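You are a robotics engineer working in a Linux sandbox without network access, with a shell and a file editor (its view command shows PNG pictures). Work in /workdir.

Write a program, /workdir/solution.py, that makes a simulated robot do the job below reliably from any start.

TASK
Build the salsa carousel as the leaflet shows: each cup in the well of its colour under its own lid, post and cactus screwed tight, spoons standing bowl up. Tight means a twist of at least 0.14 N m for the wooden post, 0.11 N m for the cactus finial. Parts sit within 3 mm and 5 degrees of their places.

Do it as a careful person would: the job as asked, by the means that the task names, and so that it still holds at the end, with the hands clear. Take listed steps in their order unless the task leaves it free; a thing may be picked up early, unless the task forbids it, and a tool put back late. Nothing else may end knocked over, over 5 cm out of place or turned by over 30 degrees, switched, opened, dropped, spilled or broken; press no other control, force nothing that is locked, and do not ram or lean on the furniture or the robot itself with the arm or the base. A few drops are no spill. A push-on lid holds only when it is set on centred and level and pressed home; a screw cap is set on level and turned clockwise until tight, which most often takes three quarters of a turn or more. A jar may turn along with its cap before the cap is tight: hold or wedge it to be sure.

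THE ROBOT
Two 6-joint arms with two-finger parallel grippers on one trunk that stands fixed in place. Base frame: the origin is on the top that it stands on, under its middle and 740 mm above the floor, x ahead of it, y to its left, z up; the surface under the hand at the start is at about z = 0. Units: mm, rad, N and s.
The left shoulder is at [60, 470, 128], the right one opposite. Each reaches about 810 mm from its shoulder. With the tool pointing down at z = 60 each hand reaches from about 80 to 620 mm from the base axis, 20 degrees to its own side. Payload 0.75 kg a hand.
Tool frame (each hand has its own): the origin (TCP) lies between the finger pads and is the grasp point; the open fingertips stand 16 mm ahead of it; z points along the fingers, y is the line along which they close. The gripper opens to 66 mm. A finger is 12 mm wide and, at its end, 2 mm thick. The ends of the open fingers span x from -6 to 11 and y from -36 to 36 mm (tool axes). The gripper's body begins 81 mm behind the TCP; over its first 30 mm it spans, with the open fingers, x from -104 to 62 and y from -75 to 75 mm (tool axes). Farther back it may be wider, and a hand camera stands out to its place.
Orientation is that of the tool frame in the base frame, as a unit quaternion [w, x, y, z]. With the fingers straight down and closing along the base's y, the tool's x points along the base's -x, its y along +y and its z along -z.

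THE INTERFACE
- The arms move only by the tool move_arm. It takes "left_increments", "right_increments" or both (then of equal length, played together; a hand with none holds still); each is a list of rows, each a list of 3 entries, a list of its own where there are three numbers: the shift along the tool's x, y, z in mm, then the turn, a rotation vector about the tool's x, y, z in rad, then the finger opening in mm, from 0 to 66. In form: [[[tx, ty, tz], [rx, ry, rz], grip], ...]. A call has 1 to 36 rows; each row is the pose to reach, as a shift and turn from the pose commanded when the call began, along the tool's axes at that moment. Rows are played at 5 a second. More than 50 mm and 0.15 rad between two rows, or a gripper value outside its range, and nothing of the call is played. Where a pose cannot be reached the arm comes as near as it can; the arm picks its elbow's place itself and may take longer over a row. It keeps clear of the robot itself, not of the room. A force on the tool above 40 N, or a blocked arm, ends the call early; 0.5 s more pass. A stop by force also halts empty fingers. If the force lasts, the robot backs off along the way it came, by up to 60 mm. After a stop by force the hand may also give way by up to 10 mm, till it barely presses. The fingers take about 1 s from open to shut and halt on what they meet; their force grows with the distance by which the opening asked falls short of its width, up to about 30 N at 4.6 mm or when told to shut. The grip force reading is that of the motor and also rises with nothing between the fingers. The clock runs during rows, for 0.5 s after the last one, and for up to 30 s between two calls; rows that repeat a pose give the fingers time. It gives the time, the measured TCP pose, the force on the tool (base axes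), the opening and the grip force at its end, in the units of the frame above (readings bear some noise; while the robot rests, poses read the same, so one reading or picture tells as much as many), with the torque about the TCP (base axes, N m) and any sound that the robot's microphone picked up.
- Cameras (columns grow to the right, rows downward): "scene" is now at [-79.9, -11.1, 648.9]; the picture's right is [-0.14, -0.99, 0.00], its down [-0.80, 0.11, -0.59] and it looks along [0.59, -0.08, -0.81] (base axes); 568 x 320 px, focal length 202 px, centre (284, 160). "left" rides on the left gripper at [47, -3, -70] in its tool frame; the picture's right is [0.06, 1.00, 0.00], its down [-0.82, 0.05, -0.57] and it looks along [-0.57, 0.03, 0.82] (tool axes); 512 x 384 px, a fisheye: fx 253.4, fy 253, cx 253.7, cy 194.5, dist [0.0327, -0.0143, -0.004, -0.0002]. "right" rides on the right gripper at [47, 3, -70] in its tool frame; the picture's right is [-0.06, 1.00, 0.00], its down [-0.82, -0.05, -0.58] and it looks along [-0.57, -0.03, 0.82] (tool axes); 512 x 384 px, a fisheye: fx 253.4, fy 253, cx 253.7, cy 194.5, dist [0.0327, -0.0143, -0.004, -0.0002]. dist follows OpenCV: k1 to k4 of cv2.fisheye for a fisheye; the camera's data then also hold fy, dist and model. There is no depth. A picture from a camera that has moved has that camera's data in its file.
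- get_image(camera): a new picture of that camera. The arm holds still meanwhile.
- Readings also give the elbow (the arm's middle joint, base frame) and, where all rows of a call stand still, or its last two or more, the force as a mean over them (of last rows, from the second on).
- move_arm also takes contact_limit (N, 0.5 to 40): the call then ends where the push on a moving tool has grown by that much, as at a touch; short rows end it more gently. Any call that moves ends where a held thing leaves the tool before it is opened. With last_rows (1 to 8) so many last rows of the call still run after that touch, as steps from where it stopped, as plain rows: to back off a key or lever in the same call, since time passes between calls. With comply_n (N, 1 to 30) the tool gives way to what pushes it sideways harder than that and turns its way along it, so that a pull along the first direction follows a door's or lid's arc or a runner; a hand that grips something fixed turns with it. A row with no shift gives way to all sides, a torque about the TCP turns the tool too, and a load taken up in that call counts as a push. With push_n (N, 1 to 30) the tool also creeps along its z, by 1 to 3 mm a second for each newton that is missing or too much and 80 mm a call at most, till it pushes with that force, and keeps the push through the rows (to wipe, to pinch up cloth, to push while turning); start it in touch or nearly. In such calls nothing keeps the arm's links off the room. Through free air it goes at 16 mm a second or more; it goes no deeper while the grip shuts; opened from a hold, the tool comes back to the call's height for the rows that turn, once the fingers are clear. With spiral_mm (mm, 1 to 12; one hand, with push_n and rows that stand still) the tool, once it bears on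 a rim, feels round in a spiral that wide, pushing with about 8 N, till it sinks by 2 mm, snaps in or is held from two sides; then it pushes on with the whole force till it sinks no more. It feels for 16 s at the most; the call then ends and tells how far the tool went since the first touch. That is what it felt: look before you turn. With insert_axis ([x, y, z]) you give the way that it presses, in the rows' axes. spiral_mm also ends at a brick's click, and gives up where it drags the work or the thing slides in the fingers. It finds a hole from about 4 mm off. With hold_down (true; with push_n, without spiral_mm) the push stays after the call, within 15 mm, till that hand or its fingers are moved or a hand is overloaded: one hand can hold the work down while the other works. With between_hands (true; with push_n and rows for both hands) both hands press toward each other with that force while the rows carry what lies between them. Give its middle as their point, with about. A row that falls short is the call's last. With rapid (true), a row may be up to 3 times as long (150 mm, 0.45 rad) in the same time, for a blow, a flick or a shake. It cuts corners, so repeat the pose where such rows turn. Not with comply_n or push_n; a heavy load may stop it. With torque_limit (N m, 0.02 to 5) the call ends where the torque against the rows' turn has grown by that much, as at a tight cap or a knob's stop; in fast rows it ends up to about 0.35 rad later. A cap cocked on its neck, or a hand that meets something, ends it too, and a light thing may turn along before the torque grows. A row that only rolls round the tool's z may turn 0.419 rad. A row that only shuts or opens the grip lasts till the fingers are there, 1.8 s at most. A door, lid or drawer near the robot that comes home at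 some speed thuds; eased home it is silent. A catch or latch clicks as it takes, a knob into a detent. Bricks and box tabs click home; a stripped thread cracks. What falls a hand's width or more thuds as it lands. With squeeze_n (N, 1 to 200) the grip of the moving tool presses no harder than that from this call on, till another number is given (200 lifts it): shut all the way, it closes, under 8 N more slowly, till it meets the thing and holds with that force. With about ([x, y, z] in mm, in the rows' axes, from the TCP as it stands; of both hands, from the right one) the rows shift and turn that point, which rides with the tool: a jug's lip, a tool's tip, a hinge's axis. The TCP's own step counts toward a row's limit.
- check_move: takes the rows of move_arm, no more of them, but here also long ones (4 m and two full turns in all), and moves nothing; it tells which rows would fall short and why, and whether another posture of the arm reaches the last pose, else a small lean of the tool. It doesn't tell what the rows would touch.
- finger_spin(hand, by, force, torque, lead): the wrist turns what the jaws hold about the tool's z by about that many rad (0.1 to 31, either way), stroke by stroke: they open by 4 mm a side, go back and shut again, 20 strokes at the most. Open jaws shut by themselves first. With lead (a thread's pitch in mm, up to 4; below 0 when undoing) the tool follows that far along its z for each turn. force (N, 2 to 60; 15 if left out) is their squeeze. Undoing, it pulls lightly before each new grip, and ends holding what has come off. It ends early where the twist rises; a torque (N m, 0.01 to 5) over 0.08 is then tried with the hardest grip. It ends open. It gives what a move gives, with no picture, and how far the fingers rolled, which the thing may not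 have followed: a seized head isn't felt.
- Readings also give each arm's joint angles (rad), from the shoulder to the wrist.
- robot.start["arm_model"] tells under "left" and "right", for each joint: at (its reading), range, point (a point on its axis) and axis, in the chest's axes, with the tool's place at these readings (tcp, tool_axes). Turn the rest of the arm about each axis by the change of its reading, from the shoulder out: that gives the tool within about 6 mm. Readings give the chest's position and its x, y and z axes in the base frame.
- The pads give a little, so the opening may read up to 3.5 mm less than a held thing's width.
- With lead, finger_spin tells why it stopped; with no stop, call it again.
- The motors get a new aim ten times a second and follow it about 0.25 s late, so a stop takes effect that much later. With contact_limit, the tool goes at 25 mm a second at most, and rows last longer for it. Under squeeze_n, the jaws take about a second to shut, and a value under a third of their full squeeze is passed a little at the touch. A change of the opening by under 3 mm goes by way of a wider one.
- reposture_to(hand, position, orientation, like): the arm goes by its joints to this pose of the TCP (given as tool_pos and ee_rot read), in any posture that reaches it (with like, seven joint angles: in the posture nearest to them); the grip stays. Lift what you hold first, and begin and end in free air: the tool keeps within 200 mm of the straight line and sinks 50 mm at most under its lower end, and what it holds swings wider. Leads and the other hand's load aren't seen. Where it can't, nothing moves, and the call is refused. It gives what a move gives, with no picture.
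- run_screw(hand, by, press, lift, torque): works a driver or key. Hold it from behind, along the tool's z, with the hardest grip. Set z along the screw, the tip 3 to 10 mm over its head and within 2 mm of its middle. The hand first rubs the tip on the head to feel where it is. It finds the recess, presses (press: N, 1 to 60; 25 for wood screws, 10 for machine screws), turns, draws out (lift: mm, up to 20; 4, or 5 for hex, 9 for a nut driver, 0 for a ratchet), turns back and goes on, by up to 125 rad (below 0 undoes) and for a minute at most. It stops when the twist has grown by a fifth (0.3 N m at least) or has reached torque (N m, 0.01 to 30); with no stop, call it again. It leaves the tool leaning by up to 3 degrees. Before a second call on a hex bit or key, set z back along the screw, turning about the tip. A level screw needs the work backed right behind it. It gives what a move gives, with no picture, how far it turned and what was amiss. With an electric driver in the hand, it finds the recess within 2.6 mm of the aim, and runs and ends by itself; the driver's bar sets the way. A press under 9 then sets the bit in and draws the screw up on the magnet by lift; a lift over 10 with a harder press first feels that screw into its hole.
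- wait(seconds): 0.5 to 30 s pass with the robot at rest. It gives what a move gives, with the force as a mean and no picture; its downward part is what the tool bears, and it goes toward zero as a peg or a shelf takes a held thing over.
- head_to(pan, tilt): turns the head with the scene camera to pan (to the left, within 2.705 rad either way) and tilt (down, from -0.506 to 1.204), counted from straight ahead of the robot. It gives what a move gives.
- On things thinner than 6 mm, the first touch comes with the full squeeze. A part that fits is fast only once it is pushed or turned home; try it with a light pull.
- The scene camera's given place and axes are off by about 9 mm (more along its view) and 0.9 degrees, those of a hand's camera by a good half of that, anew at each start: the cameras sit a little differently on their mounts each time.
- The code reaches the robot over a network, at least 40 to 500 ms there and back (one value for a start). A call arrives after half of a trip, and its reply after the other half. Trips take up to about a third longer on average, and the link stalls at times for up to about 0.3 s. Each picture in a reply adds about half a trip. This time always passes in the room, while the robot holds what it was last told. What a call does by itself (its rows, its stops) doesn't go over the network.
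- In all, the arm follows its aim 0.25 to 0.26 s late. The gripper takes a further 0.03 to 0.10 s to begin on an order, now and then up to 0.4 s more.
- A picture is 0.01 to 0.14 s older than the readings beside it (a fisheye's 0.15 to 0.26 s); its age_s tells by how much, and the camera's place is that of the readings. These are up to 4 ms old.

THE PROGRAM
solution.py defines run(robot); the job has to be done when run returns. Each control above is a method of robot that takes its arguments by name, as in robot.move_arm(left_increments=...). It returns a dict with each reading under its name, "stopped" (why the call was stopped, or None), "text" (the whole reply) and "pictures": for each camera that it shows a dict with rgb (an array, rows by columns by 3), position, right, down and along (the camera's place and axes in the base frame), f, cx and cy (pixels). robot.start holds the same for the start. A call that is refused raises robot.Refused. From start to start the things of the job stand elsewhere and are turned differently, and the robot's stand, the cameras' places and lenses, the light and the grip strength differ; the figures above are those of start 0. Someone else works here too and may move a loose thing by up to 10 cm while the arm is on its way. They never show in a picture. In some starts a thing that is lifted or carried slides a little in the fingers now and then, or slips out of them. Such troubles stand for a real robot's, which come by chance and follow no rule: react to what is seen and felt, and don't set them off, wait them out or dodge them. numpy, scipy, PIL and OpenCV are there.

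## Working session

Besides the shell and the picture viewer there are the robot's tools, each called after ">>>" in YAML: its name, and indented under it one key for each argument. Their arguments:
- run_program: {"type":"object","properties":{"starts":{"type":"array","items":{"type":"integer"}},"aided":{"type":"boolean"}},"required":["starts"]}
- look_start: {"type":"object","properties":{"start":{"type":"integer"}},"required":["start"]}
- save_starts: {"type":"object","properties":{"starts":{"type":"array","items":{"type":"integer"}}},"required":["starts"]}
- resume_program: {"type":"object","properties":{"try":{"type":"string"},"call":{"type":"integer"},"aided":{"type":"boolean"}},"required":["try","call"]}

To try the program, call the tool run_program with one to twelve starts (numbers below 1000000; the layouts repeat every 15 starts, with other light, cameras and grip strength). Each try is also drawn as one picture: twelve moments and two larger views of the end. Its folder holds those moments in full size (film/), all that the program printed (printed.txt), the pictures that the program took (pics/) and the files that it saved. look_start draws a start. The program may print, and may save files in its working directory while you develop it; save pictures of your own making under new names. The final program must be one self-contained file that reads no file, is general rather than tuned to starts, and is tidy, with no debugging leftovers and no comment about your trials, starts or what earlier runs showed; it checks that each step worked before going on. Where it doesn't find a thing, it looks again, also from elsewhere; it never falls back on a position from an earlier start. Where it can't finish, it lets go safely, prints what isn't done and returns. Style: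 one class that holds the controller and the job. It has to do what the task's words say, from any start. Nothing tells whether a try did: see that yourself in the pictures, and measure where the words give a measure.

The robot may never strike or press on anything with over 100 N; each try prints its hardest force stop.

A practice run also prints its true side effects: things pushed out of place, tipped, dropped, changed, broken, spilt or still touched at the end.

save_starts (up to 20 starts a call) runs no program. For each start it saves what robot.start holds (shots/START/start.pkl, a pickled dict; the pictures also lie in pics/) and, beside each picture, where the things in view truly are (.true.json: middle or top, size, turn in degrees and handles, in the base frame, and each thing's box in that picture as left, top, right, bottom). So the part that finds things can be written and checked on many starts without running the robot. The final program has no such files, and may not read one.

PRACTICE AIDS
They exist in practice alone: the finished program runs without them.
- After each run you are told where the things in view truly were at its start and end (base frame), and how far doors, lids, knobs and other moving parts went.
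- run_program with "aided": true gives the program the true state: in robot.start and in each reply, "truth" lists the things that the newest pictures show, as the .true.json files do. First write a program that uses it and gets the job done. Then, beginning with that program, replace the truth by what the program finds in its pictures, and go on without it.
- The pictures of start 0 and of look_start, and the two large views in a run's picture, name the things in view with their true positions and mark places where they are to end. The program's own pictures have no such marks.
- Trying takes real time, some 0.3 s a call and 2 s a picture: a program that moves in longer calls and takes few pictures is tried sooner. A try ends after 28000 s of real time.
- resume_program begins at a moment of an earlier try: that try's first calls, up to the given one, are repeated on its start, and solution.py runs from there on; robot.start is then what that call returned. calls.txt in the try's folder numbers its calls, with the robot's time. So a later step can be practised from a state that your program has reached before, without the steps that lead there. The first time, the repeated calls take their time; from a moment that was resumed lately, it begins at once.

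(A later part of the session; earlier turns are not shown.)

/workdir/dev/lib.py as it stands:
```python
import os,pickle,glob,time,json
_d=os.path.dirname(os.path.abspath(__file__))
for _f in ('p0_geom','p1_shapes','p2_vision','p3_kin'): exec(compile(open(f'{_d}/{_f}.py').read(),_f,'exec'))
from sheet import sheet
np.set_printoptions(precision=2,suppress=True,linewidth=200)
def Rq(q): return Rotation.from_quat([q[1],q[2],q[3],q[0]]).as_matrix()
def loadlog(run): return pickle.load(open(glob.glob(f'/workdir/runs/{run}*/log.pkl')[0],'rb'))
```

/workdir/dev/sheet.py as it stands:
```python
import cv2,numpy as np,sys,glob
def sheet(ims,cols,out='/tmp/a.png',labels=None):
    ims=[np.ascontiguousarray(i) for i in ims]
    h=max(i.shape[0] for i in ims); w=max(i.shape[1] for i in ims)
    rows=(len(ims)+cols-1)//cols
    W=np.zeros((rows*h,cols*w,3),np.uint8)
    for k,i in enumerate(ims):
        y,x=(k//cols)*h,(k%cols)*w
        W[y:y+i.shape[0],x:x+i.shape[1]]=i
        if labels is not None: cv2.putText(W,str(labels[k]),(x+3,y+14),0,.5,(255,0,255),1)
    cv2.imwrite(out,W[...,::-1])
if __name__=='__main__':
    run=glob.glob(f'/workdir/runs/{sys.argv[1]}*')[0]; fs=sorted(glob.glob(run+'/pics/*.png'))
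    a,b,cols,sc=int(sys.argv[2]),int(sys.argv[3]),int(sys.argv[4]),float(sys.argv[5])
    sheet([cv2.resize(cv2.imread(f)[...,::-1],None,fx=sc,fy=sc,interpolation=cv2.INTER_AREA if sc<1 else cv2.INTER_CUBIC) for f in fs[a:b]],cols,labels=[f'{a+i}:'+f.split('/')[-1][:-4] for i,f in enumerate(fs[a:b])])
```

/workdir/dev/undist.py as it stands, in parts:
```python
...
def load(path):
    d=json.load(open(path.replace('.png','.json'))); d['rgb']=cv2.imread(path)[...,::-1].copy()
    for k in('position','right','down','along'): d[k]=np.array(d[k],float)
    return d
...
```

View /tmp/a.png

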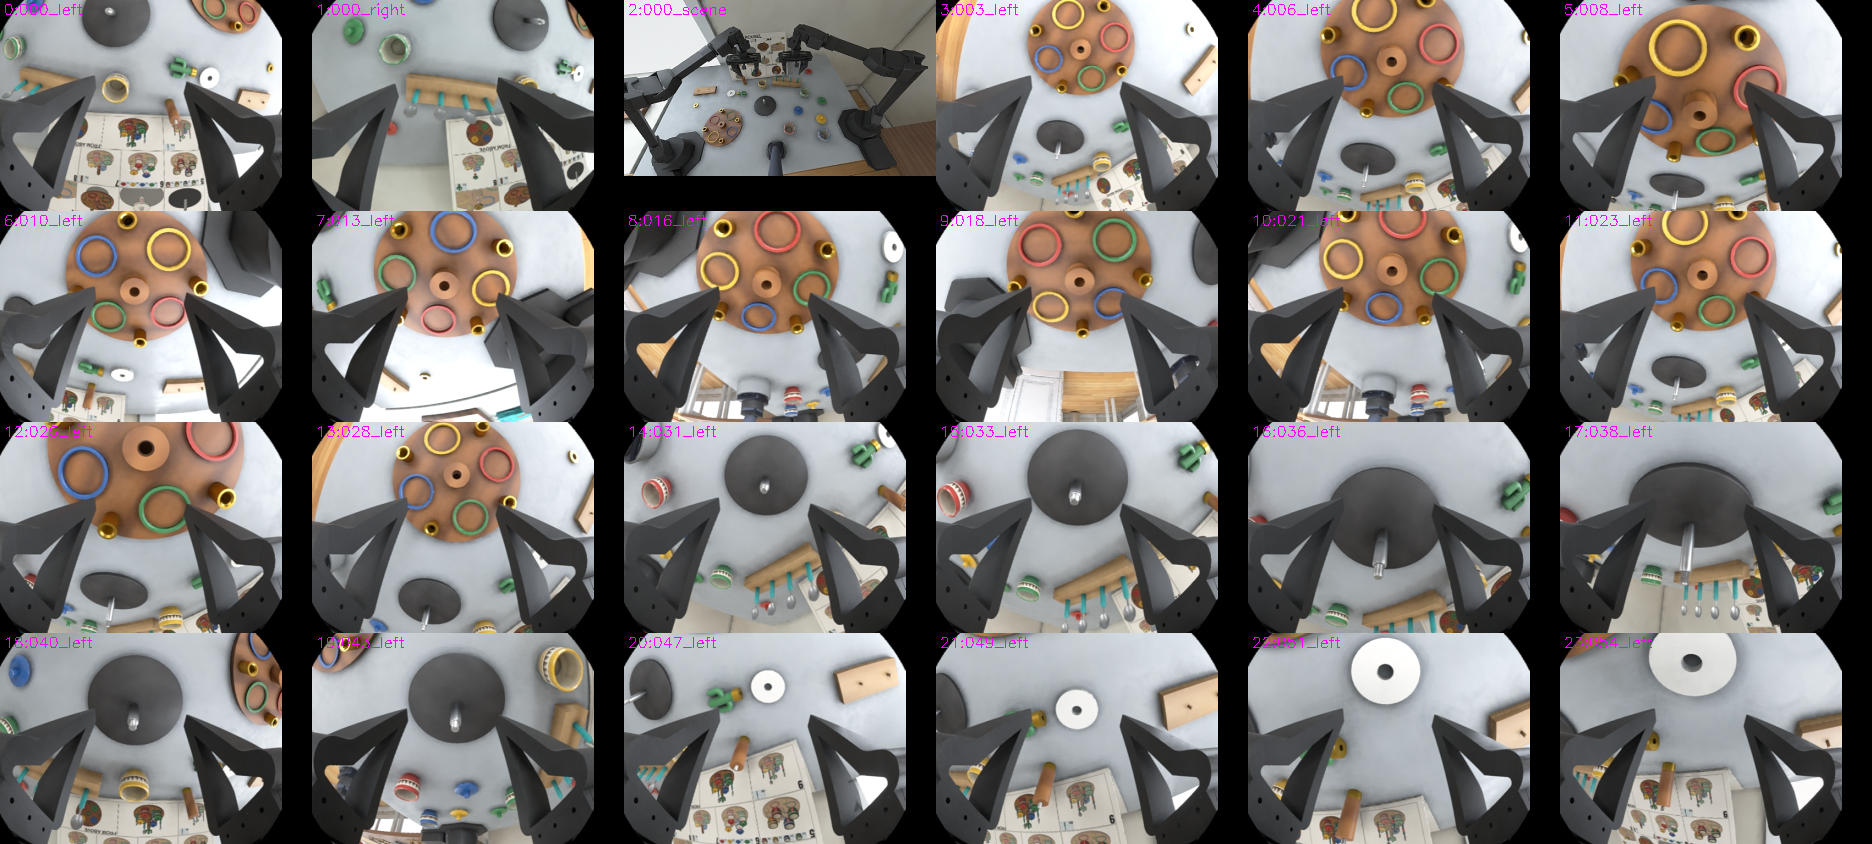

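```bash
cd /workdir; ls runs/003_start0/pics/*.png runs/004_start0/pics/*.png | tail -22; ls /tmp/*.png; cat dev/undist.py
```

```text
runs/004_start0/pics/056_left.png
runs/004_start0/pics/059_left.png
runs/004_start0/pics/061_left.png
runs/004_start0/pics/063_left.png
runs/004_start0/pics/065_left.png
runs/004_start0/pics/068_left.png
runs/004_start0/pics/072_left.png
runs/004_start0/pics/074_left.png
runs/004_start0/pics/078_right.png
runs/004_start0/pics/080_right.png
runs/004_start0/pics/082_right.png
runs/004_start0/pics/085_right.png
runs/004_start0/pics/087_right.png
runs/004_start0/pics/089_right.png
runs/004_start0/pics/092_right.png
runs/004_start0/pics/094_right.png
runs/004_start0/pics/096_right.png
runs/004_start0/pics/099_right.png
runs/004_start0/pics/101_right.png
runs/004_start0/pics/103_right.png
runs/004_start0/pics/106_right.png
runs/004_start0/pics/108_right.png
/tmp/a.png
/tmp/all.png
/tmp/b.png
import numpy as np, cv2, json, sys
def load(path):
    d=json.load(open(path.replace('.png','.json'))); d['rgb']=cv2.imread(path)[...,::-1].copy()
    for k in('position','right','down','along'): d[k]=np.array(d[k],float)
    return d
def project(p,P):
    R=np.stack([p['right'],p['down'],p['along']]); c=(np.asarray(P,float)-p['position'])@R.T
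    if p.get('model')=='fisheye':
        r=np.hypot(c[...,0],c[...,1])+1e-9; th=np.arctan2(r,c[...,2]); k=p['dist']
        td=th*(1+k[0]*th**2+k[1]*th**4+k[2]*th**6+k[3]*th**8)
        return np.stack([p['cx']+p['f']*td*c[...,0]/r,p['cy']+p['fy']*td*c[...,1]/r],-1)
    return np.stack([p['cx']+p['f']*c[...,0]/c[...,2],p['cy']+p['f']*c[...,1]/c[...,2]],-1)
def plane(p,o,u,v,nu,nv):
    a,b=np.meshgrid(np.arange(nu),np.arange(nv))
    P=np.array(o)+a[...,None]*np.array(u)+b[...,None]*np.array(v)
    m=project(p,P).astype(np.float32)
    return cv2.remap(p['rgb'],m[...,0],m[...,1],cv2.INTER_CUBIC)
```

```bash
cd /workdir; python3 - <<'E'
import cv2,glob,sys
sys.path.insert(0,'dev')
from sheet import sheet
fs=sorted(glob.glob('runs/004_start0/pics/*right.png'))[-6:]
sheet([cv2.resize(cv2.rotate(cv2.imread(f)[...,::-1],cv2.ROTATE_180),None,fx=1.25,fy=1.25,interpolation=cv2.INTER_CUBIC) for f in fs],3)
E
```

```text
(no output)
```

View /tmp/a.png

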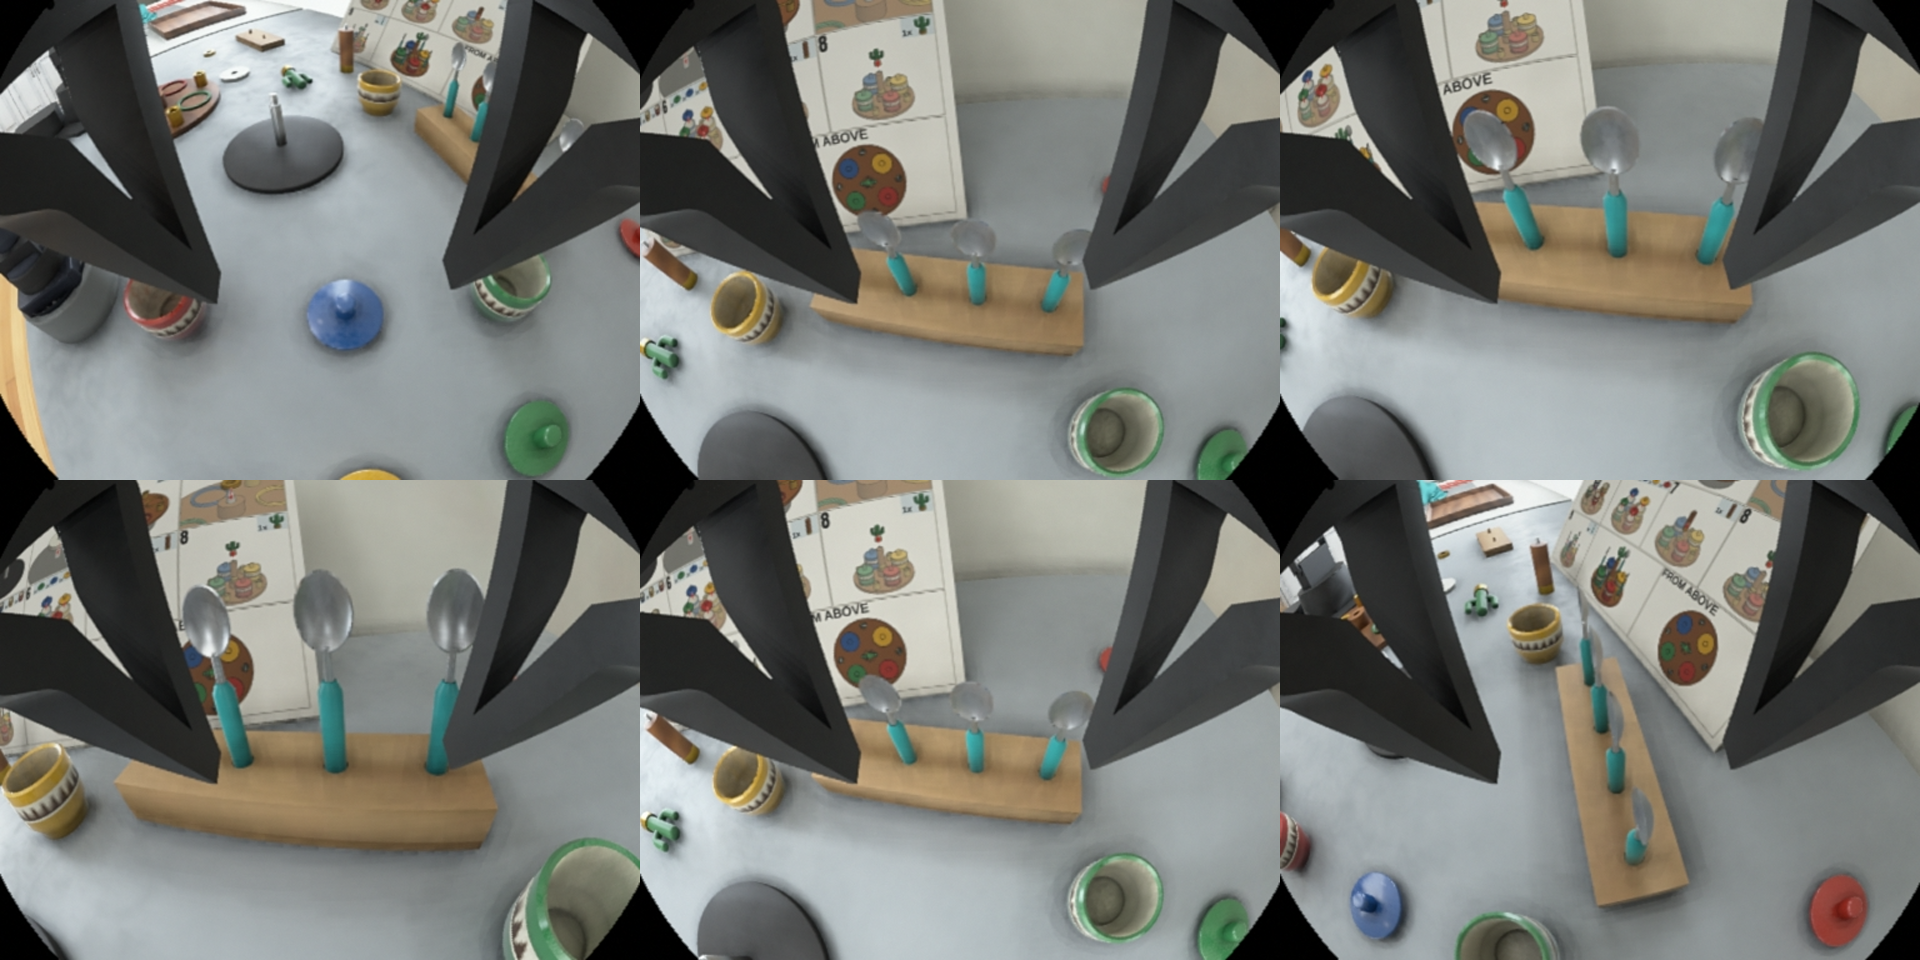

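```bash
cd /workdir; grep -h -v "None \[\]" runs/00[3456]*/printed.txt | cut -c1-420 | head -20; cd dev; python3 - <<'E'
from lib import *
L=loadlog('005')
print([e for e in L if e[0]=='move'][3][4]['text'])
import json
P=[]
for s in range(15):
    for t in json.load(open(f'../shots/{s}/pics/000_scene.true.json'))['things']: P.append(t['centre'][:2])
P=np.array(P); print(P.min(0),P.max(0))
E
```

```text
['Refused', 'start']
[{'name': 'carousel foot', 'centre': [268.0, 40.0, 39.0], 'size': [140.0, 140.0, 77.0], 'yaw': 97.0, 'tilt': 0, 'foot_top_z': [0.0, 77.0]}, {'name': 'glide ring', 'centre': [393.0, 264.0, 4.0], 'size': [54.0, 54.0, 8.0], 'yaw': -158.0, 'tilt': 0, 'foot_top_z': [0.0, 8.0]}, {'name': 'brass collar', 'centre': [331.0, 478.0, 4.0], 'size': [28.0, 28.0, 8.0], 'yaw': -169.0, 'tilt': 0, 'foot_top_z': [0.0, 8.0]}, {'name': '
t: 1.7
left_tool_pos: [340.8, 89.1, 225.9]
left_ee_rot: [-0.005, 0.004, 1.0, 0.006]
left_force: [3.4, -3.2, 3.9]
left_wrist_torque: [0.2, 0.15, 0.0]
left_gripper_width: 66.1
left_grasp_force: 0.1
left_joint angles: [0.935, 0.436, 0.0, 0.963, 0.002, 1.758, 0.927]
left_elbow: [168.3, 325.6, 375.6]
right_tool_pos: [302.5, -296.0, 250.4]
right_ee_rot: [-0.001, 0.001, 1.0, 0.002]
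right_force: [6.4, 3.9, 2.4]
right_wrist_torque: [0.03, -0.3, -0.02]
right_gripper_width: 66.1
right_grasp_force: 0.2
right_joint angles: [0.62, -0.199, 0.0, 1.716, 0.003, 1.627, 0.621]
right_elbow: [61.0, -469.9, 433.2]
right joints allow a turn about the tool's z of: [2.443, -3.665]
t: 13.3
left_tool_pos: [283.5, 299.9, 149.6]
left_ee_rot: [-0.001, -0.002, 1.0, -0.002]
left_force: [3.1, -0.6, -0.2]
left_wrist_torque: [0.01, 0.2, 0.02]
left_gripper_width: 65.9
left_grasp_force: 0.1
left_joint angles: [0.648, -0.218, 0.0, 2.075, 0.003, 1.285, 0.649]
left_elbow: [54.0, 472.8, 433.2]
right_tool_pos: [300.7, -298.5, 248.5]
right_ee_rot: [-0.002, -0.001, 1.0, 0.003]
right_force: [2.9, 2.5, 0.8]
right_wrist_torque: [0.05, -0.13, 0.0]
right_gripper_width: 65.9
right_grasp_force: 0.1
right_joint angles: [0.614, -0.208, 0.0, 1.731, 0.007, 1.621, 0.613]
right_elbow: [57.0, -471.3, 432.3]
left joints allow a turn about the tool's z of: [3.665, -2.269]
chest position: [0.0, -0.1, 128.2]
chest axes: [[1.0, 0.0, 0.0], [0.0, 1.0, 0.0], [0.0, 0.0, 1.0]]
head pan, tilt: [0.044, 1.093]
[  19. -571.] [572. 590.]
```

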